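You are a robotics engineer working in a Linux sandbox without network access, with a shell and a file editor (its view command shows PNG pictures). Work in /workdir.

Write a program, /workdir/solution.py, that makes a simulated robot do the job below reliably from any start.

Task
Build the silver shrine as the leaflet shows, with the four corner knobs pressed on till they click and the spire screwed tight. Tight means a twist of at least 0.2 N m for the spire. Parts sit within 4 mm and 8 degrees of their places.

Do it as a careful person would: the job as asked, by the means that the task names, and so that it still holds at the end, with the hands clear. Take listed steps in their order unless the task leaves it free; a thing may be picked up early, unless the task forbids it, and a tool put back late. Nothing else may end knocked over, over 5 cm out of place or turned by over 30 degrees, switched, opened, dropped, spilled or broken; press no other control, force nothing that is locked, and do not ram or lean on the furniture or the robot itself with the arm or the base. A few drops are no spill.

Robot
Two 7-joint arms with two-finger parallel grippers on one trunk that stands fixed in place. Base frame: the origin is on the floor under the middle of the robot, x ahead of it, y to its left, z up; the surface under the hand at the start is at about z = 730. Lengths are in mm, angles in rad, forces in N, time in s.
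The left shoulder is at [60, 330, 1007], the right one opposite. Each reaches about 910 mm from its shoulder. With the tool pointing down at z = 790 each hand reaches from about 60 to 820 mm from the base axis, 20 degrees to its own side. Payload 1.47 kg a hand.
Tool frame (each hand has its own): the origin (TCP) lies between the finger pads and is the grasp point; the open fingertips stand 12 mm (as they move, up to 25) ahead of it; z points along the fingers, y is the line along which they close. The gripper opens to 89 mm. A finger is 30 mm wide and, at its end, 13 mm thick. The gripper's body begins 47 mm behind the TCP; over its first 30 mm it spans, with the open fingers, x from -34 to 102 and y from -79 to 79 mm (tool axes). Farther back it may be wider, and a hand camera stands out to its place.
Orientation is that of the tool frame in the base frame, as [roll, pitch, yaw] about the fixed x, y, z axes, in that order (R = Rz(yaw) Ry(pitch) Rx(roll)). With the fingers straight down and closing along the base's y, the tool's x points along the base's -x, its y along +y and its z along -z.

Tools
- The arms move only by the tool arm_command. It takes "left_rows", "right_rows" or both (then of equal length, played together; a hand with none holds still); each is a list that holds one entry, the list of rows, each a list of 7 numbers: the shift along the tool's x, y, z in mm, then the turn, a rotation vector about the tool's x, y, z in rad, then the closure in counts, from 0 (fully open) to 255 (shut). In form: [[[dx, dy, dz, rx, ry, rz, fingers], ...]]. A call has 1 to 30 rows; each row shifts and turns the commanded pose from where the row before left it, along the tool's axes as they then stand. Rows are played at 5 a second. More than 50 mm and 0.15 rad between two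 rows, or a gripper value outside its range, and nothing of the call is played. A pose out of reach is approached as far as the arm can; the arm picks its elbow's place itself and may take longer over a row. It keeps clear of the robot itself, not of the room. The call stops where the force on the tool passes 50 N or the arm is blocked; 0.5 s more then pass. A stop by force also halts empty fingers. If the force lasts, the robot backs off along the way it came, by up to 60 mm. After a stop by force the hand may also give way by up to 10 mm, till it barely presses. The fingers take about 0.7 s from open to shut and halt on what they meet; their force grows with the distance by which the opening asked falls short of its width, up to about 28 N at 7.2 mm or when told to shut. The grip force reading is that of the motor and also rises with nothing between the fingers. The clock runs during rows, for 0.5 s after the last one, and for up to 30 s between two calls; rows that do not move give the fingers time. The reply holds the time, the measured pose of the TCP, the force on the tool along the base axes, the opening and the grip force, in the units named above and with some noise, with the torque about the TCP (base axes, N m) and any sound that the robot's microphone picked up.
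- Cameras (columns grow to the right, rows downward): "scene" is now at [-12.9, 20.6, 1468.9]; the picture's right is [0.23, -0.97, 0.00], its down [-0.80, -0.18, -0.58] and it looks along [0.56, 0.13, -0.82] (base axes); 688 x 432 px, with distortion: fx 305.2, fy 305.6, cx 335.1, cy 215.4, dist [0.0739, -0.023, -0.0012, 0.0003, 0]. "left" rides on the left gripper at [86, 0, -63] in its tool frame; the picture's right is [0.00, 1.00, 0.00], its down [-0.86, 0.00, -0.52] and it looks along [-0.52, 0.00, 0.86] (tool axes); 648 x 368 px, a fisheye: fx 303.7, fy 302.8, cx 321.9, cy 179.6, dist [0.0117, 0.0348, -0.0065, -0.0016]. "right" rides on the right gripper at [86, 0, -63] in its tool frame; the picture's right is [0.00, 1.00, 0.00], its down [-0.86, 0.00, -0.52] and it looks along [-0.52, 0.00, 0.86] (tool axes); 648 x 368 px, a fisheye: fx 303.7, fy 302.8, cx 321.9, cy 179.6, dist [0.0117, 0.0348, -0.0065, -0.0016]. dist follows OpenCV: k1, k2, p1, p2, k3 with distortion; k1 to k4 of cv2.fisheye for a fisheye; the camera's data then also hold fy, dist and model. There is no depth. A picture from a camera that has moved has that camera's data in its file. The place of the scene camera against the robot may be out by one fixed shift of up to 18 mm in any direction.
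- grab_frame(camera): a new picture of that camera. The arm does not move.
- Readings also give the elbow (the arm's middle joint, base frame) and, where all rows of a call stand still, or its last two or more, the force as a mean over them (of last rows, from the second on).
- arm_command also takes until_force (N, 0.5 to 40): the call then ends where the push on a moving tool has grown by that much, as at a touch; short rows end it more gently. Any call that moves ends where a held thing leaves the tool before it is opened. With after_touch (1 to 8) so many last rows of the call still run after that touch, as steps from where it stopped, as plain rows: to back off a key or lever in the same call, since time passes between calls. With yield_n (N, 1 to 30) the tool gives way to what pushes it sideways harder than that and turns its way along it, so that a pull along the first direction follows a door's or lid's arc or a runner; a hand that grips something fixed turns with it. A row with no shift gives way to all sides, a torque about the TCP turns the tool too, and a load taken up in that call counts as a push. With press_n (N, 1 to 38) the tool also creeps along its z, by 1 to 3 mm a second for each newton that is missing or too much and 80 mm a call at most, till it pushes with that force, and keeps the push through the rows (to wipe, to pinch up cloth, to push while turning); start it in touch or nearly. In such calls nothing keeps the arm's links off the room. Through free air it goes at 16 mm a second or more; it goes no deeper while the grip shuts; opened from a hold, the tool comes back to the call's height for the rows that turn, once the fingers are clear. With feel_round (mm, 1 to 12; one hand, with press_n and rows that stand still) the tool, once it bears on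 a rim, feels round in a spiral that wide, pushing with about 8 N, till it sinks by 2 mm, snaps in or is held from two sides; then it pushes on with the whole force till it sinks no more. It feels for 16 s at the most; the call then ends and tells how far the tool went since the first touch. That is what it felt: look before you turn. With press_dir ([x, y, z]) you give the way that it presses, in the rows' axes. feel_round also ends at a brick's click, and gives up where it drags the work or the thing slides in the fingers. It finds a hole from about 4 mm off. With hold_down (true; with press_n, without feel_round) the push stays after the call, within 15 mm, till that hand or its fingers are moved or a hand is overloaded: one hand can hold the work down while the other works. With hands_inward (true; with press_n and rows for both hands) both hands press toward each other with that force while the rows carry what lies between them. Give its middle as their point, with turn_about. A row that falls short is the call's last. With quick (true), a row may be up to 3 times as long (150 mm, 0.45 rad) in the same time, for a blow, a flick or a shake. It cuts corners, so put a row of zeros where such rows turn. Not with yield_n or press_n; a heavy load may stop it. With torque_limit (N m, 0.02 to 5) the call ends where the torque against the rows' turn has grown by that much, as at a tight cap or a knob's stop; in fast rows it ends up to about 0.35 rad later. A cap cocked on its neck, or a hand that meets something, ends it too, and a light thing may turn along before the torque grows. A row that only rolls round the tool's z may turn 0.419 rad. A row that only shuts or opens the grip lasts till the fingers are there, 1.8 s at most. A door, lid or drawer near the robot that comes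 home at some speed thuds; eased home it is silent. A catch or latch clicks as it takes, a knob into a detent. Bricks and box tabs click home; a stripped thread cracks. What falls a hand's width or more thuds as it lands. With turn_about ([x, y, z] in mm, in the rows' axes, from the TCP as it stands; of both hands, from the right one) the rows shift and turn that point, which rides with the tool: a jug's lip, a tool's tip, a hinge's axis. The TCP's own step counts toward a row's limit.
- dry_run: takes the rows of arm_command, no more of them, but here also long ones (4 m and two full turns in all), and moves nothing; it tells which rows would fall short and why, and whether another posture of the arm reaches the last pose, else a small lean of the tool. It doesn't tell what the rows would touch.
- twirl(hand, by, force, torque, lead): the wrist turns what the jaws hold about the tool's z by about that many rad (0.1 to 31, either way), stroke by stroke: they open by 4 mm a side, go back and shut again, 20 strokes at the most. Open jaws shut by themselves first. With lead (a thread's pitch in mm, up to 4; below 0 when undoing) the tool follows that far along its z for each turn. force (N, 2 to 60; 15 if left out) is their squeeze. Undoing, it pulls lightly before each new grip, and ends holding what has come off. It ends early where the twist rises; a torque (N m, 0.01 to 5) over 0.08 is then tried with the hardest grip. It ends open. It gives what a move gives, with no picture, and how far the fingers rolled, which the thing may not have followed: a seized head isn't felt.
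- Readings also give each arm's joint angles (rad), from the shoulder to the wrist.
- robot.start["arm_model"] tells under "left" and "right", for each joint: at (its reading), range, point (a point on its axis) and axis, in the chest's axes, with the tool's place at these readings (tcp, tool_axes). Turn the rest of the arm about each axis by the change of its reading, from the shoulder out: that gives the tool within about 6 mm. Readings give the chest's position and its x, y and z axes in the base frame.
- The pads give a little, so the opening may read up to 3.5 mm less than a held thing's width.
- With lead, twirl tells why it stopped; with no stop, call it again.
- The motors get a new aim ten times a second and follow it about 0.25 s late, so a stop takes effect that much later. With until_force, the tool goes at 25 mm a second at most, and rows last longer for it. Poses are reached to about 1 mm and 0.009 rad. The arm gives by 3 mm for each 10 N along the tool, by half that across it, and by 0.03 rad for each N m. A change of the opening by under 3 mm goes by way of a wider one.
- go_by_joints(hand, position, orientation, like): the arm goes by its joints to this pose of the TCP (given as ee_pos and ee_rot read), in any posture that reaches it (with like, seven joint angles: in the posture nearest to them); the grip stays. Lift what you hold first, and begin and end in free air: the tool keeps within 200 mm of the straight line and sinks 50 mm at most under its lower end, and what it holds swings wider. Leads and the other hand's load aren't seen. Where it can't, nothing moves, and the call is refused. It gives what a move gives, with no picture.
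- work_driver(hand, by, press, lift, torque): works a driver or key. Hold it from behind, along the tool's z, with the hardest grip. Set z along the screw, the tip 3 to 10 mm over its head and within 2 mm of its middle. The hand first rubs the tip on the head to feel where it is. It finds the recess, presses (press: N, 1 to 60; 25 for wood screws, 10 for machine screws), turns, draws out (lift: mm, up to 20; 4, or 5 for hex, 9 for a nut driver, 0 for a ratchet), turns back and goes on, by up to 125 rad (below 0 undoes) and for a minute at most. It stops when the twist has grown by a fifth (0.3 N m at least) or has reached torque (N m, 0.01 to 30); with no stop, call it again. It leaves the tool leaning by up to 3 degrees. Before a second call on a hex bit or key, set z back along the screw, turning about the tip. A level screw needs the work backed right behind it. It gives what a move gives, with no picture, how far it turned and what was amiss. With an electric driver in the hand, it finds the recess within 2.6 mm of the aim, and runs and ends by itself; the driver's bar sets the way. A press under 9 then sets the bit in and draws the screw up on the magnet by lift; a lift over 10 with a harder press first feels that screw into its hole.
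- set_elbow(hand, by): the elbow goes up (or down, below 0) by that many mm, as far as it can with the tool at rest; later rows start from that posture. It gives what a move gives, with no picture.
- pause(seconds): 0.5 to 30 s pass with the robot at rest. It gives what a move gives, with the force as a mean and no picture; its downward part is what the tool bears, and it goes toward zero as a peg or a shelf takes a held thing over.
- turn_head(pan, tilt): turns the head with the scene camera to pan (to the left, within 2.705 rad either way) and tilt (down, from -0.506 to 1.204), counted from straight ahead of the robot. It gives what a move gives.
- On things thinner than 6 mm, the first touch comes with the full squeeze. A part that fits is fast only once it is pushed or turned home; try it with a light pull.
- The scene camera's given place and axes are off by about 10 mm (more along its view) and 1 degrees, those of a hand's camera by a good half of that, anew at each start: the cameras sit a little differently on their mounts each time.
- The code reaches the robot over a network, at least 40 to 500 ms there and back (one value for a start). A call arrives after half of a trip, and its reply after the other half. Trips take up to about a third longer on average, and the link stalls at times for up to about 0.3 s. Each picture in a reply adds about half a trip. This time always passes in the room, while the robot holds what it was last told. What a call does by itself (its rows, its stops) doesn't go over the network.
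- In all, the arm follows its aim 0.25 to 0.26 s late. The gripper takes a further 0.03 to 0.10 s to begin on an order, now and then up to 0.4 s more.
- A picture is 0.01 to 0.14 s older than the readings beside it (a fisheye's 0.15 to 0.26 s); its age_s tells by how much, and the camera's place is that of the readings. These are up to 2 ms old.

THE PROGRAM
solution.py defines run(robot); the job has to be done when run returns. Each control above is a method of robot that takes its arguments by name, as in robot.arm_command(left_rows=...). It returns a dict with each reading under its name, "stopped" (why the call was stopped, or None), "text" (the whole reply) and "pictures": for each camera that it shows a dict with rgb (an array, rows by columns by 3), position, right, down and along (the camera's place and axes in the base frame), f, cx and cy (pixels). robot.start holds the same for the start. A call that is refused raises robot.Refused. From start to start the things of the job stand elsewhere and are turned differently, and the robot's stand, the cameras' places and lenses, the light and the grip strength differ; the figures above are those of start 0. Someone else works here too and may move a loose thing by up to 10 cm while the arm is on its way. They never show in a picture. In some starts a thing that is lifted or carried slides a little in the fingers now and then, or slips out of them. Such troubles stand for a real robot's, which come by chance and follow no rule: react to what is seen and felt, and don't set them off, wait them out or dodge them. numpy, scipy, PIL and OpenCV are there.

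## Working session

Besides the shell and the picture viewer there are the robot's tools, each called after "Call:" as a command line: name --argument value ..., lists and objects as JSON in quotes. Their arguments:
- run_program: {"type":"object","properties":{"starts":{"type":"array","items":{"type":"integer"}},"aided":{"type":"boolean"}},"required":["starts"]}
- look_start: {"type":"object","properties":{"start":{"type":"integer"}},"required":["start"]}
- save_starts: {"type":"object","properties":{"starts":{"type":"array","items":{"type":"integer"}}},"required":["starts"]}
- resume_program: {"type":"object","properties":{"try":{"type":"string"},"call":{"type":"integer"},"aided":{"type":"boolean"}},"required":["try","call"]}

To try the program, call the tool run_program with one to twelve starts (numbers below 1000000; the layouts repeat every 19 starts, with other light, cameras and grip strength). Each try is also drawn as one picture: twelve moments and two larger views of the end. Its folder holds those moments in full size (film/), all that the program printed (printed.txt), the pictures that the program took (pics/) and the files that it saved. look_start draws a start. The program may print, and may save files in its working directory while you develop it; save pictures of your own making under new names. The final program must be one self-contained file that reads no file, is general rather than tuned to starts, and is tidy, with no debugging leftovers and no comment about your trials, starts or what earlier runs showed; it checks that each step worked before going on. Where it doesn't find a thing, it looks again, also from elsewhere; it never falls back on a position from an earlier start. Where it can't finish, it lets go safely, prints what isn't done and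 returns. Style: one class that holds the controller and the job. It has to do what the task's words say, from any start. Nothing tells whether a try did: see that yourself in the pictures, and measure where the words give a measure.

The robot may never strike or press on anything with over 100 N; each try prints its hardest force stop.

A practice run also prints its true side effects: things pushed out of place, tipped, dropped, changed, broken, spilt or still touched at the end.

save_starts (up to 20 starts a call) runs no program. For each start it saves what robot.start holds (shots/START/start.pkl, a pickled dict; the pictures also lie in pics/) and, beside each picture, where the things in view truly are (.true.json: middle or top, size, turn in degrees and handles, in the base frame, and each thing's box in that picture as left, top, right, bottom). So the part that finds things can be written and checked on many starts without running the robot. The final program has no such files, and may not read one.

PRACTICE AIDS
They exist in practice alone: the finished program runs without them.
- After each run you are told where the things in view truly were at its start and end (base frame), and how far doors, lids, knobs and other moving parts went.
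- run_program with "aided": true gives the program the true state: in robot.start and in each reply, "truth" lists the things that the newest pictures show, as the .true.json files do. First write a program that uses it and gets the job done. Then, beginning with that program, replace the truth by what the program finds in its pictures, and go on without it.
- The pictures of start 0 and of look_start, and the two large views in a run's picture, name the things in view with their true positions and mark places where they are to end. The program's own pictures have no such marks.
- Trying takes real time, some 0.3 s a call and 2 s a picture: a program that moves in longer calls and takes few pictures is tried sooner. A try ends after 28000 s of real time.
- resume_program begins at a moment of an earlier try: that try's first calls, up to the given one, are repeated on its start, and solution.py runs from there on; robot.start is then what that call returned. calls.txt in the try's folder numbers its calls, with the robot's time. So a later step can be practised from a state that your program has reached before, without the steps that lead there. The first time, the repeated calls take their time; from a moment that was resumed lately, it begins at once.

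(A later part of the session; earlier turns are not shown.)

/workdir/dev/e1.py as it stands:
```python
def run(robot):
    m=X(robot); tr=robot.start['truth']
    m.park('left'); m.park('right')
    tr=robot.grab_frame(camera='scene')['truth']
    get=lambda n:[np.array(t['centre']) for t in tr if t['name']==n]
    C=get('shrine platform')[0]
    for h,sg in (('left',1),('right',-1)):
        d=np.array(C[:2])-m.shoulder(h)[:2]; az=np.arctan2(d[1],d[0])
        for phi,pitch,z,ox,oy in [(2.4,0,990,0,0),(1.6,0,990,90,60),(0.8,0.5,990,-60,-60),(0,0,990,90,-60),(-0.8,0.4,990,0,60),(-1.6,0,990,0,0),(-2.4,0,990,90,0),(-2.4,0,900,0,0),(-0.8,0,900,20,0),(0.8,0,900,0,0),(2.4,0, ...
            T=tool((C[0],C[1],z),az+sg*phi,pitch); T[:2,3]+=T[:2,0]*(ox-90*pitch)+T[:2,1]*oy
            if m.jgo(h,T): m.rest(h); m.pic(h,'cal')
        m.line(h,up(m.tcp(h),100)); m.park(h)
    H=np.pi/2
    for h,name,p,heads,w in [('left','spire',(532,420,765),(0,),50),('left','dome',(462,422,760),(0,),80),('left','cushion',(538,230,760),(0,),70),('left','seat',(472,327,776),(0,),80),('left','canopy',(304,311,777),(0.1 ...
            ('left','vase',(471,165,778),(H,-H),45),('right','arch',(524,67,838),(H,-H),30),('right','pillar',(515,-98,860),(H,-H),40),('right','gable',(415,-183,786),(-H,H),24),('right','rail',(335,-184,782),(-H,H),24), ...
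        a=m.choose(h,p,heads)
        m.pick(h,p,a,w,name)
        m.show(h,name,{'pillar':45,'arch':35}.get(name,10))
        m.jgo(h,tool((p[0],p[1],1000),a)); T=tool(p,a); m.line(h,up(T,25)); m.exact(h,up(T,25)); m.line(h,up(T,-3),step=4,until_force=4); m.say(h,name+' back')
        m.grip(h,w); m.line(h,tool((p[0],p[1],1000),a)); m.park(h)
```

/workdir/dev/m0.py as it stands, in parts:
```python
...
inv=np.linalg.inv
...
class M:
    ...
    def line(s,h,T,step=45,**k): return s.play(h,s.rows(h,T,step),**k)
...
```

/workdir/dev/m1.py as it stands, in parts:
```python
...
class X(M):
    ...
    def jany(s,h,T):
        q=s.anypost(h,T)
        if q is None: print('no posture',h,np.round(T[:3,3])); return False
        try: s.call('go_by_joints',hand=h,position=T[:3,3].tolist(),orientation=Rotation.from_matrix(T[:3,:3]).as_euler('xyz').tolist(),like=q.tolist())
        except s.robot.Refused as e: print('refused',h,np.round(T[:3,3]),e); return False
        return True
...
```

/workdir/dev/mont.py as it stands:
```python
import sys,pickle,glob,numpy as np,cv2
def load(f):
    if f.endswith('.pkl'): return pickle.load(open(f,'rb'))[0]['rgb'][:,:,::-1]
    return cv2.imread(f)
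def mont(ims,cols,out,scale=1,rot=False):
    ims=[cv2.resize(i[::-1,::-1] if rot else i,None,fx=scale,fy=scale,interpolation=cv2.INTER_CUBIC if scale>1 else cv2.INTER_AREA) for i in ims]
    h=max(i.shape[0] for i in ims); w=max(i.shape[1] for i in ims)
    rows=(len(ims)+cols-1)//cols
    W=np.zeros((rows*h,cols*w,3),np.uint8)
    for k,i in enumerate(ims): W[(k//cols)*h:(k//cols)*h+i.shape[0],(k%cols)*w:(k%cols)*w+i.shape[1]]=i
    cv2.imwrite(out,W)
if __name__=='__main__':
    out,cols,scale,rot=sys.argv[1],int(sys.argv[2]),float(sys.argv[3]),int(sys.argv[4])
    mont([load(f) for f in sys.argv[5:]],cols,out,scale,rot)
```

View /tmp/a.png

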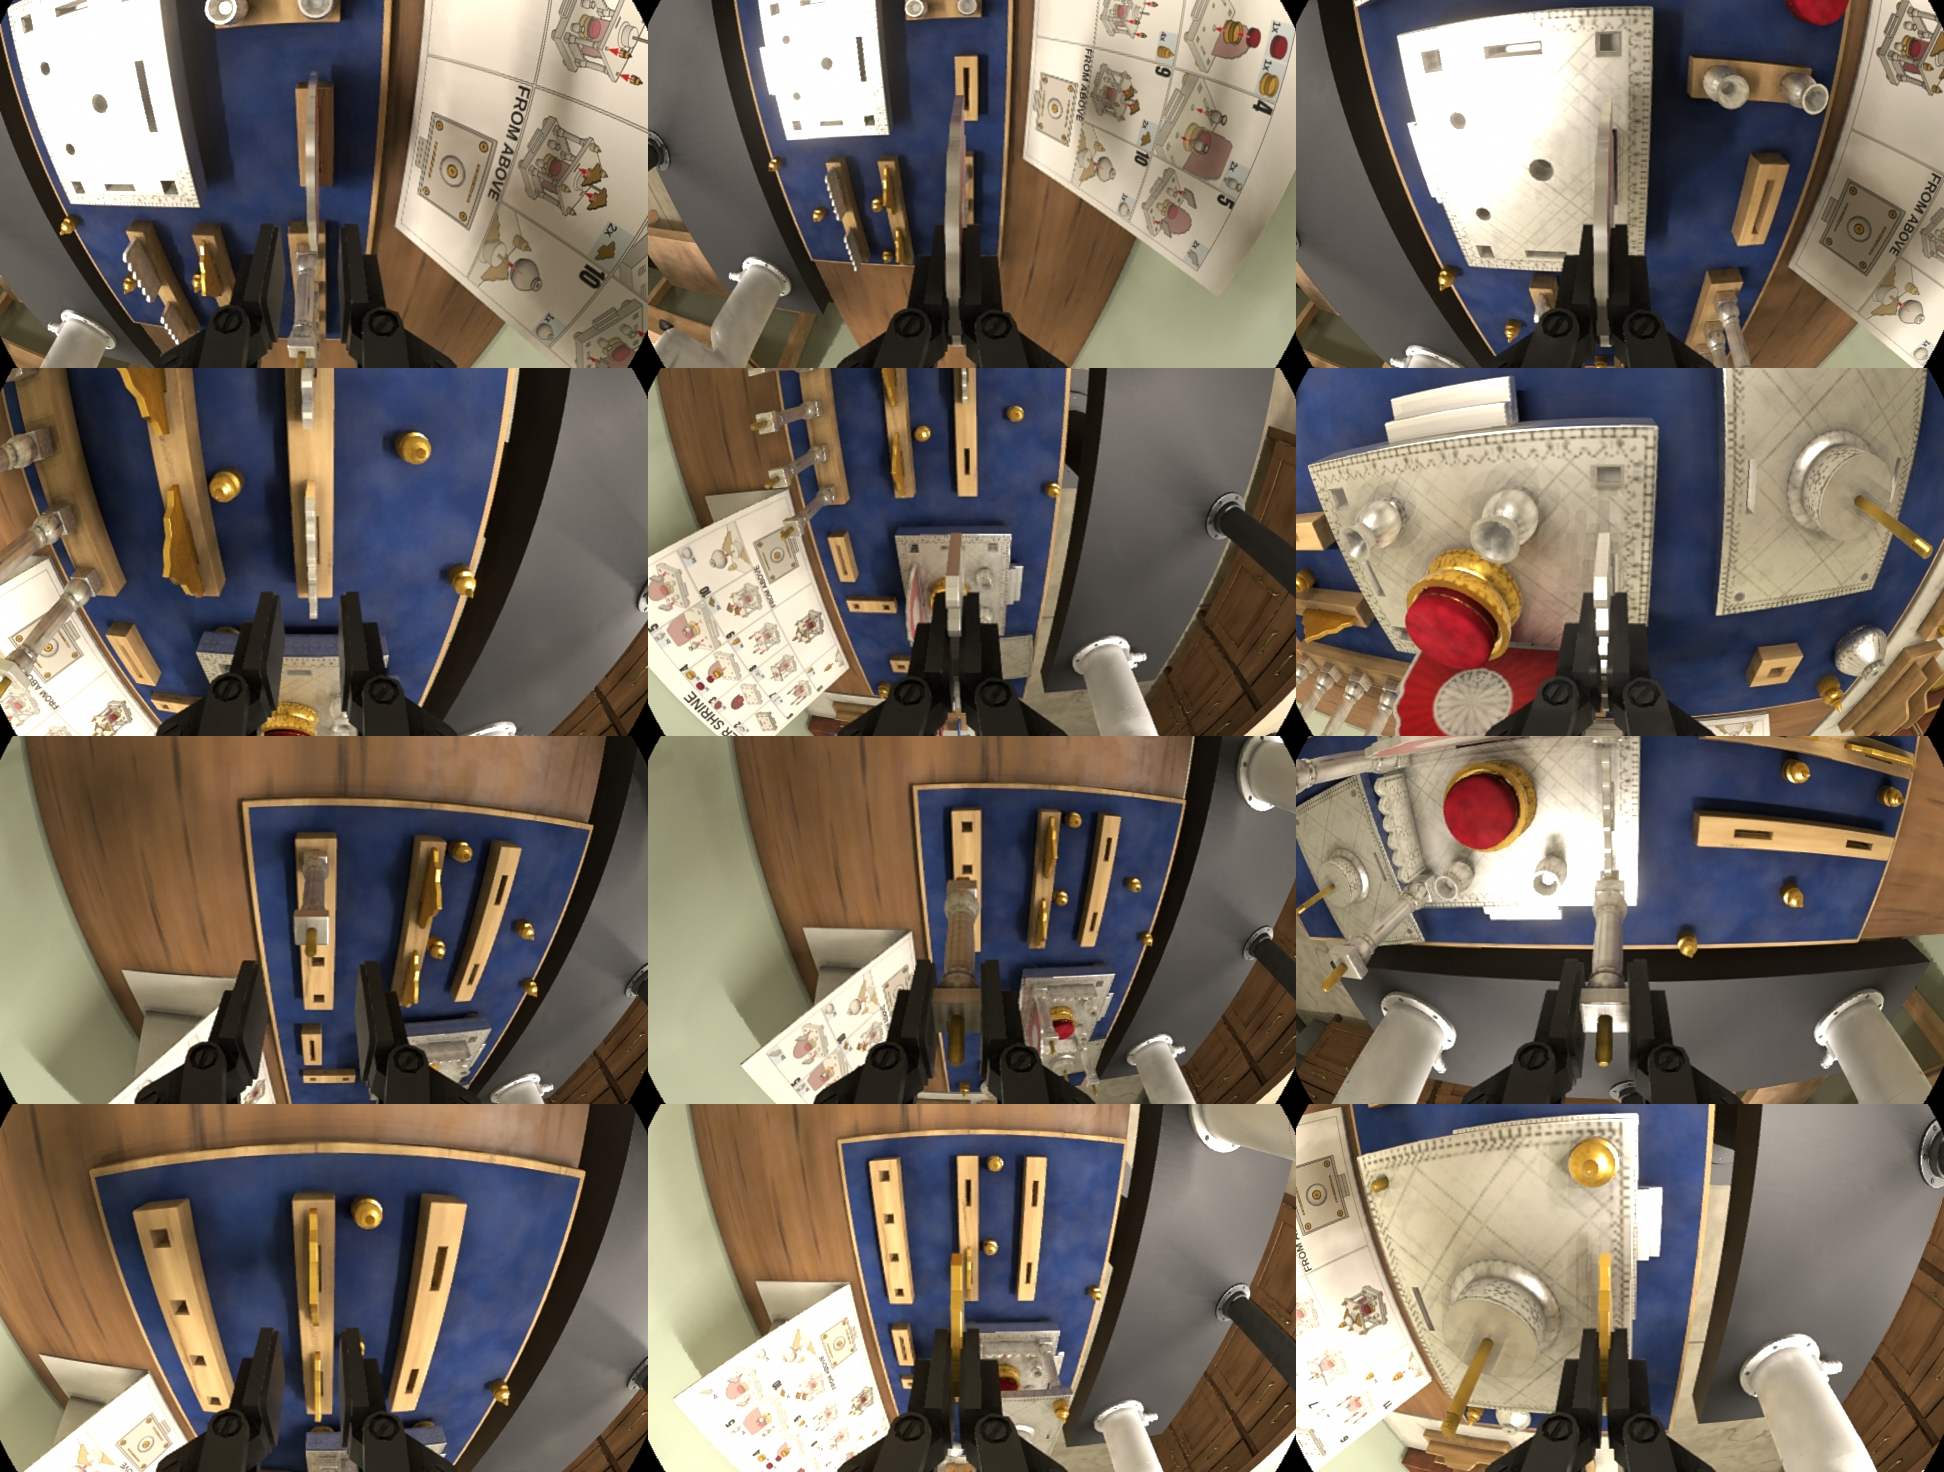

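```bash
mkdir -p /workdir/src; cd /workdir/src; cat > a_head.py <<'E'
"""Builds the silver shrine of the leaflet with both arms and their hand cameras.

Lengths are in mm and angles in rad. A pose is a 4 x 4 matrix. A thing's own
frame has its origin in the middle of the face that it stands on, z upward.
"""
import itertools
from types import SimpleNamespace as Record

import cv2
import numpy as np
from numpy.linalg import inv, norm
from scipy.spatial.transform import Rotation

UP = np.array([0.0, 0.0, 1.0])
SIDE = {"left": 1, "right": -1}
OTHER = {"left": "right", "right": "left"}
TABLE_Z = 730.0
MAT_Z = 745.0
PLATFORM_HEIGHT = 36.0
MAP_CORNER = np.array([50, -800])
MAP_SHAPE = (1000, 1650)
CAMERA = np.array([86.0, 0.0, -63.0])
GAZE = np.array([-0.5165, 0.0, 0.8563])
OPEN = 88.8
TINTS = {"silver": (1, 0.98, 0.94), "gold": (1, 0.75, 0.26), "red": (1, 0.22, 0.27),
         "wood": (1, 0.8, 0.56), "blue": (0.5, 0.62, 1)}


# ---------------------------------------------------------------- geometry

def rot(vector):
    return cv2.Rodrigues(np.asarray(vector, float))[0]


def rotvec(matrix):
    return Rotation.from_matrix(matrix[:3, :3]).as_rotvec()


def pose(position=(0, 0, 0), turn=0.0):
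    """Pose from a position and a yaw angle, a rotation vector or a rotation matrix."""
    result = np.eye(4)
    turn = turn * UP if np.ndim(turn) == 0 else np.asarray(turn)
    result[:3, :3] = rot(turn) if turn.ndim == 1 else turn
    result[:3, 3] = position
    return result


def twist(x):
    return pose(x[:3], x[3:6])


def apply(frame, points):
    return np.asarray(points, float) @ frame[:3, :3].T + frame[:3, 3]


def shifted(frame, vector):
    return pose(frame[:3, 3] + vector, frame[:3, :3])


def unit(vector):
    return vector / (norm(vector, axis=-1, keepdims=True) + 1e-12)


def bearing(vector):
    return np.arctan2(vector[1], vector[0])


def tilt(frame):
    return np.arccos(np.clip(frame[2, 2], -1, 1))


def downward(position, heading, pitch=0.0):
    """Tool pose with the fingers down, the camera toward heading, pitched about the jaws' line."""
    return pose(position, rot(heading * UP) @ np.diag([1.0, -1, -1]) @ rot([0, pitch, 0]))


def fingertip(width):
    """How far the fingertips stand ahead of the TCP at this opening."""
    return np.sqrt(54.3 ** 2 - ((width - 18) / 2) ** 2) - 29.1


def ramp(x, low, high):
    return np.clip((x - low) / (high - low), 0, 1)


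# ------------------------------------------------------------------ shapes

def rectangle(x, y, dx, dy, z=0.0):
    return np.array([(x + a * dx / 2, y + b * dy / 2, z)
                     for a, b in ((-1, -1), (1, -1), (1, 1), (-1, 1))])


def ring(x, y, radius, z=0.0, corners=20):
    angles = np.arange(corners) * 2 * np.pi / corners
    return np.c_[x + radius * np.cos(angles), y + radius * np.sin(angles), np.full(corners, z)]


def box(x, y, dx, dy, low, high):
    return np.vstack([rectangle(x, y, dx, dy, low), rectangle(x, y, dx, dy, high)])


def turned(*profile):
    """Convex pieces of a round body, from (radius, height) pairs."""
    return [np.vstack([ring(0, 0, *a), ring(0, 0, *b)]) for a, b in zip(profile, profile[1:])]


def cut_out(*profile):
    """Convex pieces of an upright plate, from (half width, height) pairs."""
    return [np.vstack([rectangle(0, 0, 2 * a[0], 4, a[1]), rectangle(0, 0, 2 * b[0], 4, b[1])])
            for a, b in zip(profile, profile[1:]) if b[1] > a[1]]


def rims(*polygons):
    """Points and tangents along the rims of holes."""
    samples = []
    for polygon in polygons:
        for a, b in zip(polygon, np.roll(polygon, -1, 0)):
            count = max(1, int(norm(b - a) / 2.5))
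            samples += [np.r_[a + (b - a) * (i + 0.5) / count, unit(b - a)] for i in range(count)]
    return np.array(samples)


def shell(low, high, step):
    """Points on the faces of a box."""
    axes = [np.linspace(a, b, int(np.ceil((b - a) / step)) + 1) for a, b in zip(low, high)]
    points = np.stack(np.meshgrid(*axes), -1).reshape(-1, 3)
    return points[(np.isclose(points, low) | np.isclose(points, high)).any(1)]


def hand_points(narrow, wide):
    """Points on the hand, in its tool frame, while its opening goes from narrow to wide."""
    tip = fingertip(narrow)
    boxes = [((-34, -56, -77), (34, 56, -47), 6), ((-60, -60, -128), (40, 60, -77), 6),
             ((34, -25, -128), (106, 25, -47), 6), ((-55, -55, -260), (55, 55, -128), 12),
             ((-15, -wide / 2 - 34, -47), (15, wide / 2 + 34, min(tip - 52, -30)), 5)]
    for side, (thick, back, front) in itertools.product((-1, 1), ((9, 8, 0), (15, 42, 8), (24, 52, 42))):
        inner, outer = sorted((side * narrow / 2, side * (wide / 2 + thick)))
        boxes.append(((-15, inner, tip - back), (15, outer, tip - front), 3))
    return np.vstack([shell(*b) for b in boxes])


def kind(skins, turns=0, grip=None, entry=0.0, holes=None, unseen=()):
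    """Describes a kind of thing.

    skins: its convex pieces by material; turns: how many turns about z look
    alike (0 if round); grip: width, height of the contact and lowest height of
    the fingertips; entry: how far it sinks from first touch to its seat;
    holes: rims that show in pictures; unseen: pieces that only count as obstacles.
    """
    pieces = [p for skin in skins.values() for p in skin] + list(unseen)
    points = np.vstack([shell(p.min(0), p.max(0), 12) for p in pieces])
    low, high = points.min(0), points.max(0)
    return Record(skins=skins, turns=turns, grip=grip, entry=entry, holes=holes, pieces=pieces,
                  points=points, middle=(low + high) / 2, size=high - low, material=next(iter(skins)))


CORNERS = [(-75, 52), (75, 52), (-75, -52), (75, -52)]
LEAFLET_LEAN = pose(turn=(-0.5, 0, 0))
KINDS = {
    "tray": kind(
        {"blue": [rectangle(0, 0, 728, 358)],
         "wood": [box(45, 130, 80, 26, 0, 20), box(-215, 80, 40, 40, 0, 16), box(-53, 105, 28, 86, 0, 14),
                  box(237.5, 120, 205, 32, 0, 20), box(240, 20, 200, 24, 0, 20),
                  box(240, -60, 200, 24, 0, 19)]},
        turns=1, unseen=[box(0, 0, 740, 370, -15, 0)]),
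    "leaflet": kind(
        {"silver": [apply(LEAFLET_LEAN, box(0, 0, 424, 0, 0, 320))]}, turns=1),
    "platform": kind(
        {"silver": [rectangle(0, 0, 190, 150)]}, turns=1,
        holes=rims(*[rectangle(x, y, 13.4, 13.4) for x, y in CORNERS],
                   rectangle(-75, 0, 7.4, 33.2), rectangle(75, 0, 7.4, 33.2), rectangle(0, 52, 53.2, 7.4),
                   ring(0, 8, 7.6), ring(-36, -42, 5.9), ring(36, -42, 5.9)),
        unseen=[box(0, -86, 70, 22, -36, -12)]),
    "arch": kind(
        {"silver": cut_out((25, -15), (25, 0), (52, 0), (52, 42), (49, 48), (49.5, 56), (47, 61), (40.5, 66),
                           (39, 72), (35, 77), (26, 81), (21, 86), (16, 88), (0, 90))},
        turns=2, grip=(4, 62, 50), entry=15),
    "seat": kind(
        {"gold": turned((6, -12), (6, 0), (28, 0), (28, 3), (24, 12), (28, 26))},
        grip=(56, 14, 2), entry=12),
    "cushion": kind({"red": turned((22.5, 0), (22.5, 18))}, grip=(45, 13, 7.5), entry=6),
    "vase": kind(
        {"silver": turned((4, -10), (4, 0), (9, 0), (9, 3), (11, 10), (11, 12), (6, 23), (9, 31))},
        grip=(21, 11, 3), entry=10),
    "railing": kind(
        {"silver": cut_out((15, -14), (15, 0), (39, 0), (39, 26), (35, 29))},
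        turns=2, grip=(4, 18, 8), entry=14),
    "pillar": kind(
        {"silver": [box(0, 0, 10, 10, -15, 0), box(0, 0, 19, 19, 0, 13), box(0, 0, 19, 19, 97, 105)]
         + turned((8, 13), (10, 20), (10, 26), (7, 33), (7, 88), (9, 97)),
         "gold": turned((2.75, 105), (2.75, 125))},
        turns=4, grip=(19, 101, 88), entry=15),
    "canopy": kind(
        {"silver": [box(0, 0, 180, 134, 0, 12)], "gold": turned((3, 36), (3, 86))},
        turns=2, grip=(48, 28, 19), entry=20,
        holes=rims(*[ring(x, y, 4, 12, 12) for x, y in CORNERS],
                   rectangle(0, -52, 33.2, 7.4, 12), rectangle(0, 52, 33.2, 7.4, 12)),
        unseen=turned((30, 12), (30, 16), (24, 18), (24, 36))),
    "knob": kind(
        {"gold": turned((9, 0), (9, 11.5), (5.5, 12.5), (8.2, 17), (4.3, 21.5), (0, 30))},
        grip=(18, 7, 2), entry=8),
    "gable": kind(
        {"gold": cut_out((15, -12), (15, 0), (40, 0), (40, 7), (32, 12), (27.5, 19), (18, 22), (0, 37))},
        turns=2, grip=(4, 21, 12), entry=12),
    "dome": kind(
        {"silver": turned((23.5, 0), (23.5, 3), (26.5, 6), (28, 12), (27, 18), (24.5, 23), (19, 30),
                          (11.5, 36), (11.5, 42))},
        grip=(56, 12, 4), entry=50),
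    "spire": kind(
        {"gold": turned((13, 0), (13, 13), (7.5, 14.5), (11.5, 21), (7, 27.5), (4, 31), (0, 42.5))},
        grip=(25.5, 7, 2), entry=2),
}

# Where parts stand in the tray's racks, and how many lie loose.
RACKS = {
    "arch": [pose((45, 130, 20))],
    "seat": [pose((-215, 80, 16))],
    "vase": [pose((-53, y, 14)) for y in (78, 132)],
    "railing": [pose((x, -60, 19)) for x in (185, 295)],
    "pillar": [pose((x, 120, 20)) for x in (155, 210, 265, 320)],
    "gable": [pose((x, 20, 20)) for x in (185, 295)],
}
LOOSE = {"canopy": 1, "cushion": 1, "dome": 1, "spire": 1, "knob": 4}

# The leaflet's steps: the kind of part, the thing that it goes on and its places there.
STEPS = [
    ("arch", "platform", [pose((0, 52, 0))]),
    ("seat", "platform", [pose((0, 8, 0))]),
    ("cushion", "platform", [pose((0, 8, 20))]),
    ("vase", "platform", [pose((x, -42, 0)) for x in (-36, 36)]),
    ("railing", "platform", [pose((x, 0, 0), np.pi / 2) for x in (-75, 75)]),
    ("pillar", "platform", [pose((x, y, 0)) for x, y in CORNERS]),
    ("canopy", "platform", [pose((0, 0, 105))]),
    ("knob", "canopy", [pose((x, y, 12)) for x, y in CORNERS]),
    ("gable", "canopy", [pose((0, y, 12)) for y in (52, -52)]),
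    ("dome", "canopy", [pose((0, 0, 36))]),
    ("spire", "canopy", [pose((0, 0, 84))]),
]


# ---------------------------------------------------------------- pictures

def project(lens, points):
    """Pixels of points given in a fisheye camera's frame."""
    radius = np.hypot(points[..., 0], points[..., 1]) + 1e-9
    angle = np.arctan2(radius, points[..., 2])
    t = np.minimum(angle ** 2, 2.5)
    scale = angle * (1 + t * (lens[4] + t * (lens[5] + t * (lens[6] + t * lens[7])))) / radius
    return points[..., :2] * scale[..., None] * lens[:2] + lens[2:4]


def sample(image, pixels):
    """Values of an 8-bit image, from 0 to 1, at a two-dimensional array of pixels."""
    return cv2.remap(image, pixels.astype(np.float32), None, cv2.INTER_LINEAR) / np.float32(255)


def read_picture(picture, hand):
    """Turns a hand camera's picture into masks of the materials and of what the fingers leave clear."""
    smooth = cv2.GaussianBlur(picture["rgb"].astype(np.float32), (0, 0), 0.6)
    logs, bright = np.log(smooth + 2), smooth.max(-1)
    red, blue = logs[..., 0] - logs[..., 1], logs[..., 2] - logs[..., 1]
    mat = (blue > 0.3) & (red < 0) & (bright > 35)
    if mat.sum() > 2000:
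        red = red - np.clip(np.median(red[mat]) + 0.24, -0.15, 0.15)
        blue = blue - np.clip(np.median(blue[mat]) - 0.48, -0.15, 0.15)
    dark = (bright < 52) & (abs(blue) < 0.3) & (abs(red) < 0.25)
    dark[:170] = False
    labels = cv2.connectedComponents(cv2.morphologyEx(np.uint8(dark), cv2.MORPH_OPEN, np.ones((5, 5))))[1]
    rows, columns = np.indices(dark.shape)
    hidden = (labels > 0) & np.isin(labels, labels[-4])
    hidden |= np.hypot(columns - picture["cx"], rows - picture["cy"]) > 330
    masks = {"clear": 1 - cv2.dilate(np.uint8(hidden), np.ones((5, 5))),
             "blue": ramp(blue - red, 0.25, 0.5),
             "wood": ramp(red - blue, 0.0, 0.4),
             "gold": ramp(-blue, 0.55, 0.8) * ramp(red, 0.7, 0.5),
             "red": ramp(red, 0.6, 0.9),
             "silver": ramp(abs(red - blue - 0.07), 0.4, 0.22) * ramp(bright, 25, 50)}
    u, _, vt = np.linalg.svd(np.array([picture["right"], picture["down"], picture["along"]], float).T)
    return Record(hand=hand, rgb=np.ascontiguousarray(picture["rgb"], np.uint8),
                  masks={name: np.uint8(255 * mask) for name, mask in masks.items()},
                  given=pose(picture["position"], u @ vt),
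                  lens=np.array([picture["f"], picture["fy"], picture["cx"], picture["cy"],
                                 *picture["dist"][:4]]))


def outline(pieces, seen):
    """Points and tangents of the outline of convex pieces whose pose before the camera is seen."""
    facing = pose(turn=np.cross(unit(apply(seen, pieces[0].mean(0))), UP)) @ seen
    samples, sides = [], []
    for piece in pieces:
        local = apply(facing, piece)
        flat = 300 * local[:, :2] / np.maximum(local[:, 2:], 5)
        i = cv2.convexHull(np.float32(flat), returnPoints=False)[:, 0]
        j = np.append(i[1:], i[0])
        edge, run = flat[j] - flat[i], piece[j] - piece[i]
        length = norm(edge, axis=1) + 1e-9
        normal = edge[:, ::-1] * (1, -1) / length[:, None]
        sides.append(np.column_stack([normal, -(normal * flat[i]).sum(1)]))
        ends = np.cumsum(length)
        along = np.arange(1.25, ends[-1], max(2.5, ends[-1] / 800))
        k = np.searchsorted(ends, along)
        share = (1 - (ends[k] - along) / length[k])[:, None]
        samples.append(np.column_stack([piece[i][k] + share * run[k], unit(run)[k],
                                        flat[i][k] + share * edge[k] + 0.4 * normal[k], np.ones(len(k))]))
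    samples = np.vstack(samples)
    firsts = np.cumsum([0] + [len(s) for s in sides[:-1]])
    outside = np.maximum.reduceat(samples[:, 6:] @ np.vstack(sides).T, firsts, axis=1).min(1) > 0
    return samples[outside, :6]


def find_edges(view, seen, samples, material, spread):
    """Looks across each sample for the picture's edge.

    Returns the samples' pixels and normals, and each edge's offset, strength and visibility.
    """
    pixels = project(view.lens, apply(seen, samples[:, :3]))
    tangent = unit(project(view.lens, apply(seen, samples[:, :3] + 0.1 * samples[:, 3:])) - pixels)
    normal = tangent[:, ::-1] * (1, -1)
    steps = 0.5 * np.arange(-int(5 * spread) - 5, int(5 * spread) + 6)
    at = pixels[:, None] + normal[:, None] * steps[:, None]
    colour = sum(sample(view.rgb, at + k * tangent[:, None]) for k in (-1, 0, 1)) / 3
    change = colour[:, 4:-2] - colour[:, 2:-4] + 0.3 * (colour[:, 5:-1] - colour[:, 1:-5])
    gate = 0.3
    if material:
        tint = unit(np.array(TINTS[material]))
        change = change - 0.7 * (change @ tint)[..., None] * tint
        mask = sample(view.masks[material], at)
        gate = 0.12 + np.clip(mask[:, :-6] - mask[:, 6:], 0, 1)
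    change, steps = norm(change, axis=-1), steps[3:-3]
    strength = gate * change / (change + 0.15 * colour.mean((1, 2))[:, None] + 0.016)
    strength[:, 1:-1] *= (change[:, 1:-1] >= change[:, :-2]) & (change[:, 1:-1] > change[:, 2:])
    strength[:, [0, -1]] = 0
    best = np.clip((strength * np.exp(-0.5 * (steps / spread) ** 2)).argmax(1), 1, len(steps) - 2)
    each = np.arange(len(best))
    before, peak, after = (change[each, best + k] for k in (-1, 0, 1))
    offset = steps[best] + 0.25 * np.clip((before - after) / np.minimum(before - 2 * peak + after, -1e-9), -1, 1)
    return pixels, normal, offset, strength[each, best], sample(view.masks["clear"], at).min(1) > 0.9


def heights(relief, points):
    """The relief's height under each point."""
    cells = np.clip(np.rint(points[..., :2] - MAP_CORNER).astype(int), 0, np.array(MAP_SHAPE) - 1)
    return relief[cells[..., 0], cells[..., 1]]


def in_sight(relief, points, eye):
    """Which points the relief leaves in sight of the eye."""
    rays = points[:, None] + unit(eye - points)[:, None] * np.arange(3, 180, 3.0)[:, None]
    return (rays[..., 2] > heights(relief, rays) - 1.5).all(1)


def widened(relief, margin):
    return cv2.dilate(relief, cv2.getStructuringElement(cv2.MORPH_ELLIPSE, (2 * margin + 1,) * 2))


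class Trouble(Exception):
    """A step could not be done."""

E
```

```text
(no output)
```

```bash
cd /workdir/src; python3 - <<'E'
s=open('a_head.py').read()
s=s.replace('''class Trouble(Exception):
    """A step could not be done."""

''','')
s=s.replace('''def kind(skins, turns=0, grip=None, entry=0.0, holes=None, unseen=()):''','''def kind(skins, turns=0, grip=None, entry=0.0, holes=None, unseen=(), solid=None):''')
s=s.replace('''holes: rims that show in pictures; unseen: pieces that only count as obstacles.
    """
    pieces = [p for skin in skins.values() for p in skin] + list(unseen)''','''holes: rims that show in pictures; unseen: pieces that only count as
    obstacles; solid: pieces that stand for the whole thing as an obstacle.
    """
    pieces = solid or [p for skin in skins.values() for p in skin] + list(unseen)''')
s=s.replace('''        {"silver": [apply(LEAFLET_LEAN, box(0, 0, 424, 0, 0, 320))]}, turns=1),''','''        {"silver": [apply(LEAFLET_LEAN, box(0, 0, 424, 0, 0, 320))]}, turns=1,
        solid=[apply(LEAFLET_LEAN, box(0, 0, 424, 4, z, z + 8)) for z in range(0, 320, 8)]),''')
open('a_head.py','w').write(s)
E
cat > c_see.py <<'E'
    # ------------------------------------------------------------- the model

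    def add(self, name, where, state, carrier=None):
        thing = Record(name=name, kind=KINDS[name], pose=where, state=state, carrier=carrier)
        self.things.append(thing)
        return thing

    def named(self, name, *states):
        return [t for t in self.things if t.name == name and (not states or t.state in states)]

    def update(self, thing, where):
        """Gives a thing a new pose; what it carries goes along."""
        change = where @ inv(thing.pose)
        thing.pose = where
        for other in self.things:
            if other.carrier is thing:
                self.update(other, change @ other.pose)

    def relief(self, *without):
        """Height map of the table with all known things on it but these."""
        relief = np.full(MAP_SHAPE, TABLE_Z, np.float32)
        pieces = [apply(t.pose, piece) for t in self.things for piece in t.kind.pieces
                  if t.state not in ("held", "lost") and not any(t is w for w in without)]
        for piece in sorted(pieces, key=lambda p: p[:, 2].max()):
            corners = np.int32(np.rint(16 * (piece[:, :2] - MAP_CORNER)[:, ::-1]))
            cv2.fillConvexPoly(relief, cv2.convexHull(corners), float(piece[:, 2].max()), shift=4)
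        return relief

    # ---------------------------------------------------------------- seeing

    def eye(self, view):
        """The camera's true pose for a picture."""
        return view.given @ self.mounts[view.hand]

    def votes(self, views, material, points):
        """For a two-dimensional array of points, the share of the views that show the material there."""
        total, count = 0, 0
        for view in views:
            pixels = project(view.lens, np.float32(apply(inv(self.eye(view)), points)))
            clear = sample(view.masks["clear"], pixels)
            total, count = total + clear * sample(view.masks[material], pixels), count + clear
        return np.float32(total / np.maximum(count, 1.5))

    def fit(self, shape, views, seen_by, sigma, spreads, relief=None):
        """Fits the numbers x so that the shape, at seen_by(x, view), lies on the pictures' edges.

        sigma is how far each number is expected to be from zero, spreads how
        many pixels from the shape an edge is looked for in each round.
        """
        count, sigma = len(sigma), np.array(sigma, float)
        x = np.zeros(count + len(views))
        for spread in spreads:
            rows, total = [np.zeros((0, len(x) + 3))], 0
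            for index, view in enumerate(views):
                seen = seen_by(x[:count] * sigma, view)
                nudged = np.array([seen_by((x[:count] + 1e-3 * e) * sigma, view) for e in np.eye(count)])
                parts = [(material, outline(pieces, seen)) for material, pieces in shape.skins.items()]
                if shape.holes is not None and spread < 4:
                    parts.append((None, shape.holes))
                for material, samples in parts:
                    total += len(samples)
                    if relief is not None:
                        eye = self.eye(view)
                        samples = samples[in_sight(relief, apply(eye @ seen, samples[:, :3]), eye[:3, 3])]
                    if not len(samples):
                        continue
                    pixels, normal, offset, strength, visible = find_edges(view, seen, samples, material, spread)
                    moved = samples[:, :3] @ nudged[:, :3, :3].transpose(0, 2, 1) + nudged[:, None, :3, 3]
                    slopes = np.zeros((len(samples), len(x)))
                    slopes[:, :count] = 1e3 * ((project(view.lens, moved) - pixels) * normal).sum(-1).T
                    slopes[:, count + index] = 0.3 if material else 0
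                    offset = offset - slopes[:, count:] @ x[count:]
                    rows.append(np.column_stack([slopes, offset, strength, np.full(len(offset), index)])[visible])
            rows = np.vstack(rows)
            slopes, (offset, strength, source) = rows[:, :-3], rows[:, -3:].T
            step = np.zeros(len(x))
            for _ in range(5):
                weight = strength / (1 + ((offset - slopes @ step) / (0.4 * spread)) ** 2)
                normal_matrix = slopes.T @ (slopes * weight[:, None]) + np.eye(len(x))
                step = np.linalg.solve(normal_matrix, slopes.T @ (weight * offset) - x)
            x += step
        support = strength * np.exp(-0.5 * ((offset - slopes @ step) / 0.8) ** 2)
        return Record(x=x[:count] * sigma, score=support.sum() / max(len(support), 0.3 * total, 1),
                      scores=[support[source == i].sum() / max((source == i).sum(), 20) for i in range(len(views))],
                      doubt=np.sqrt(np.diag(inv(normal_matrix)))[:count] * sigma)

    def refine(self, shape, guess, views, sigma, spreads=(6, 4, 2.5, 1.5, 1.2), relief=None, axes=np.eye(4)):
        """Fits a pose near the guess; sigma holds the shifts along and the turns about the axes."""
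        pivot = pose(apply(guess, shape.middle), axes[:3, :3])
        local = inv(pivot) @ guess
        before = {id(view): inv(self.eye(view)) @ pivot for view in views}
        result = self.fit(shape, views, lambda x, view: before[id(view)] @ twist(x) @ local, sigma, spreads, relief)
        result.pose = pivot @ twist(result.x) @ local
        return result

    def best_views(self, views, point, count, relief=None):
        """The views that show a point from nearest and from the most different sides."""
        offers = []
        for view in views:
            eye = self.eye(view)
            around = project(view.lens, apply(inv(eye), point + ring(0, 0, 15)))
            if sample(view.masks["clear"], around[None]).mean() > 0.8 and (
                    relief is None or in_sight(relief, point[None], eye[:3, 3])[0]):
                offers.append((view, eye[:3, 3] - point))
        chosen = []
        while offers and len(chosen) < count:
            worth = [min([norm(unit(ray) - unit(c[1])) for c in chosen] + [0.6]) / norm(ray) for _, ray in offers]
            chosen.append(offers.pop(np.argmax(worth)))
        return [view for view, _ in chosen]

    def scan(self, name, views, z):
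        """Poses, the likeliest first, where a map at height z shows the kind's main rectangle."""
        shape, step = KINDS[name], 5
        corner = shape.skins[shape.material][0].max(0)
        x, y = np.mgrid[150:850:step, -550:700:step]
        votes = self.votes(views, shape.material, np.stack([x, y, np.full(x.shape, z)], -1))
        reach = int(norm(corner[:2]) + 20) // step
        u, v = step * np.mgrid[-reach:reach + 1, -reach:reach + 1]
        yaws, responses = np.arange(0, np.pi, 12 / norm(corner)), []
        for yaw in yaws:
            beyond = np.maximum(abs(u * np.cos(yaw) + v * np.sin(yaw)) - corner[0],
                                abs(v * np.cos(yaw) - u * np.sin(yaw)) - corner[1])
            inner, outer = beyond < 0, (beyond > 5) & (beyond < 22)
            responses.append(cv2.filter2D(votes, -1, np.float32(inner / inner.sum() - outer / outer.sum()),
                                          borderType=cv2.BORDER_CONSTANT))
        response, yaw = np.max(responses, 0), yaws[np.argmax(responses, 0)]
        peaks = np.argwhere((response == cv2.dilate(response, np.ones((21, 21)))) & (response > 0.25))
        return [pose((x[i, j], y[i, j], z - corner[2]), yaw[i, j] + flip)
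                for i, j in sorted(peaks, key=lambda p: -response[p[0], p[1]])[:3]
                for flip in (0, np.pi)[:3 - shape.turns]]

    def spots(self, name, views, middle, reach):
        """Points, the likeliest first, around which the views agree on a lump of the kind's material."""
        shape, step = KINDS[name], 3
        x, y = np.meshgrid(*[np.arange(m - r, m + r, step) for m, r in zip(middle, reach)], indexing="ij")
        levels = np.arange(TABLE_Z + 8, MAT_Z + PLATFORM_HEIGHT + 25, 7)
        size = np.median(shape.size) / step
        responses = []
        for z in levels:
            votes = self.votes(views, shape.material, np.stack([x, y, np.full(x.shape, z)], -1))
            responses.append(cv2.GaussianBlur(votes, (0, 0), size / 4) - 0.7 * cv2.GaussianBlur(votes, (0, 0), size))
        responses = np.array(responses)
        relief = self.relief()
        floor = heights(relief, np.stack([x, y], -1))
        responses[(levels[:, None, None] < floor + 2) | (levels[:, None, None] > floor + 0.6 * shape.size.max() + 18)] = 0
        response, z = responses.max(0), levels[responses.argmax(0)]
        peaks = np.argwhere((response == cv2.dilate(response, np.ones((7, 7)))) & (response > 0.15))
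        return [(response[i, j], np.array([x[i, j], y[i, j], z[i, j]]))
                for i, j in sorted(peaks, key=lambda p: -response[p[0], p[1]])]

E
cat > /workdir/dev/off.py <<'E'
"""offline harness"""
import pickle,glob,time,sys,numpy as np,cv2,os
np.set_printoptions(linewidth=200,suppress=True,precision=2)
src=''.join(open(f).read() for f in sorted(glob.glob('/workdir/src/[a-h]_*.py')))
if 'class ShrineBuilder' not in src: src=src.replace('    # ------------------------------------------------------------- the model','class ShrineBuilder:\n    # the model')
open('/tmp/sol_off.py','w').write(src); sys.path.insert(0,'/tmp'); sys.path.insert(0,'/workdir/dev')
from sol_off import *
from mont import mont
def blank():
    b=ShrineBuilder.__new__(ShrineBuilder); b.things=[]; b.mounts={h:np.eye(4) for h in SIDE}; return b
def load(f):
    P,_,st=pickle.load(open(f,'rb')); v=read_picture(P,'left' if '_left' in f else 'right'); v.state=st; v.file=f; return v
def views(s,kind='*'): return [load(f) for f in sorted(glob.glob(f'/workdir/data/{s}/p*t_{kind}.pkl'))]
def truth(s): return pickle.load(open(f'/workdir/data/{s}/p001_scene_.pkl','rb'))[1]['truth']
def calibrated(s):
    b=blank(); c=pickle.load(open(f'/workdir/data/cal{s}.pkl','rb')); b.mounts={h:twist(c[h][:6]) for h in c}; return b
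def draw(b,v,items,scale=3,pad=25,crop=True,gain=1.3):
    im=cv2.resize(np.clip(v.rgb[:,:,::-1]*gain,0,255).astype(np.uint8),None,fx=scale,fy=scale,interpolation=cv2.INTER_CUBIC); U=[]
    for shape,T in items:
        seen=inv(b.eye(v))@T
        for m,E in [(m,outline(p,seen)) for m,p in shape.skins.items()]+([(None,shape.holes)] if shape.holes is not None else []):
            if not len(E): continue
            uv,n,off,s,vis=find_edges(v,seen,E,m,1.2); U.append(uv)
            for a,o,w in zip(uv,off,s): cv2.circle(im,tuple(((a+.5)*scale-.5).round().astype(int).tolist()),1 if scale>3 else 0,(0,255,0) if w>.1 and abs(o)<1 else (255,0,255),-1)
    if crop and U:
        U=np.vstack(U); a=np.maximum(U.min(0)-pad,0).astype(int)*scale; c=np.maximum((U.max(0)+pad).astype(int)*scale,a+5); im=im[a[1]:c[1],a[0]:c[0]]
        if not im.size: im=np.zeros((5,5,3),np.uint8)
    return im
E
cat > /workdir/dev/t1.py <<'E'
from off import *
for s in map(int,sys.argv[1:]):
    t0=time.time(); b=blank(); V=views(s,'survey'); tr=truth(s)
    P=[t for t in tr if t['name']=='shrine platform'][0]; Tp=pose(P['centre'],np.radians(P['yaw']))@pose((0,11,18))
    out=[]
    for g in b.scan('platform',V,781):
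        W=b.best_views(V,g[:3,3],2)
        F=[b.refine(KINDS['platform'],g,[v],(15,15,12,.015,.015,.08),(12,8,5,3,2,1.5,1.2)) for v in W]
        if F: out.append((np.mean([f.score for f in F]),F[0].pose))
    out.sort(key=lambda o:-o[0])
    print(s,' | '.join('%.2f %s %d'%(sc,np.round((inv(Tp)@T)[:3,3]),np.degrees(rotvec(inv(Tp)@T)[2])) for sc,T in out[:3]),'%.1fs'%(time.time()-t0))
E
cd /workdir/dev; python3 t1.py $(seq 0 18)
```

```text
0 0.31 [-9.  4.  5.] 0 | 0.27 [-9.  4.  6.] -179 | 0.13 [-353.  111.   40.] -85 1.4s
1 0.33 [ 5. -3. -4.] 0 | 0.29 [ 5. -3. -4.] 179 | 0.15 [103. 384.  19.] -169 1.2s
2 0.20 [-2. -5. 15.] -7 | 0.19 [-219. -160.  -48.] -72 | 0.18 [-220. -160.  -47.] 107 1.1s
3 0.30 [-3. -2. -6.] 0 | 0.26 [-3. -2. -6.] 179 | 0.12 [-257.  -60.    0.] 124 1.2s
4 0.23 [  1. -25.   6.] 0 | 0.20 [  1. -25.   6.] -179 | 0.15 [  64. -410.   29.] 95 1.3s
5 0.35 [ 6. -4. -6.] 0 | 0.31 [ 6. -4. -6.] -179 | 0.12 [-143.  312.    5.] 0 1.3s
6 0.31 [ 4. -1. 12.] 0 | 0.26 [ 4. -1. 12.] -179 | 0.17 [-231.  -67.  -32.] -168 1.0s
7 0.30 [-3. -1. -3.] 0 | 0.27 [-3. -1. -3.] -179 | 0.24 [-282.  -56.  -34.] -34 1.3s
8 0.35 [-0.  6. -4.] 0 | 0.31 [-0.  6. -4.] -179 | 0.18 [-225.  -31.  -72.] 94 1.3s
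9 0.34 [-4. -9. -9.] 0 | 0.30 [-4. -9. -9.] -179 | 0.25 [-240.  -36.  -54.] -179 1.3s
10 0.32 [-2. -7. -4.] 0 | 0.27 [-2. -7. -4.] 179 | 0.26 [  14. -266.  -46.] 96 1.3s
11 0.31 [ 5.  2. -5.] 0 | 0.26 [ 5.  2. -5.] -179 | 0.12 [-29. 369. -42.] -157 1.3s
12 0.37 [-4.  2.  1.] 0 | 0.34 [-4.  2.  1.] -179 | 0.16 [ 68. 340.  -8.] -175 1.2s
13 0.29 [ 3. -3.  6.] 0 | 0.24 [ 3. -0.  7.] 179 | 0.14 [-254.  -41.   75.] -174 1.1s
14 0.34 [ 1.  5. -1.] 0 | 0.30 [ 1.  5. -1.] -179 | 0.13 [117. 324.  25.] 1 1.3s
15 0.28 [3. 1. 9.] 0 | 0.23 [3. 1. 8.] -179 | 0.17 [-187.  -54.  -56.] -82 1.2s
16 0.33 [-4. -5. -3.] 0 | 0.29 [-4. -5. -3.] 179 | 0.16 [-51. 372.  -8.] 1 1.2s
17 0.40 [ 3.  2. -4.] 0 | 0.35 [ 3.  2. -4.] -179 | 0.18 [-69. 353. -10.] 1 1.2s
18 0.33 [11. -2. -6.] 0 | 0.26 [11. -1. -6.] -179 | 0.11 [-338.  -34.   -0.] 74 1.3s
```

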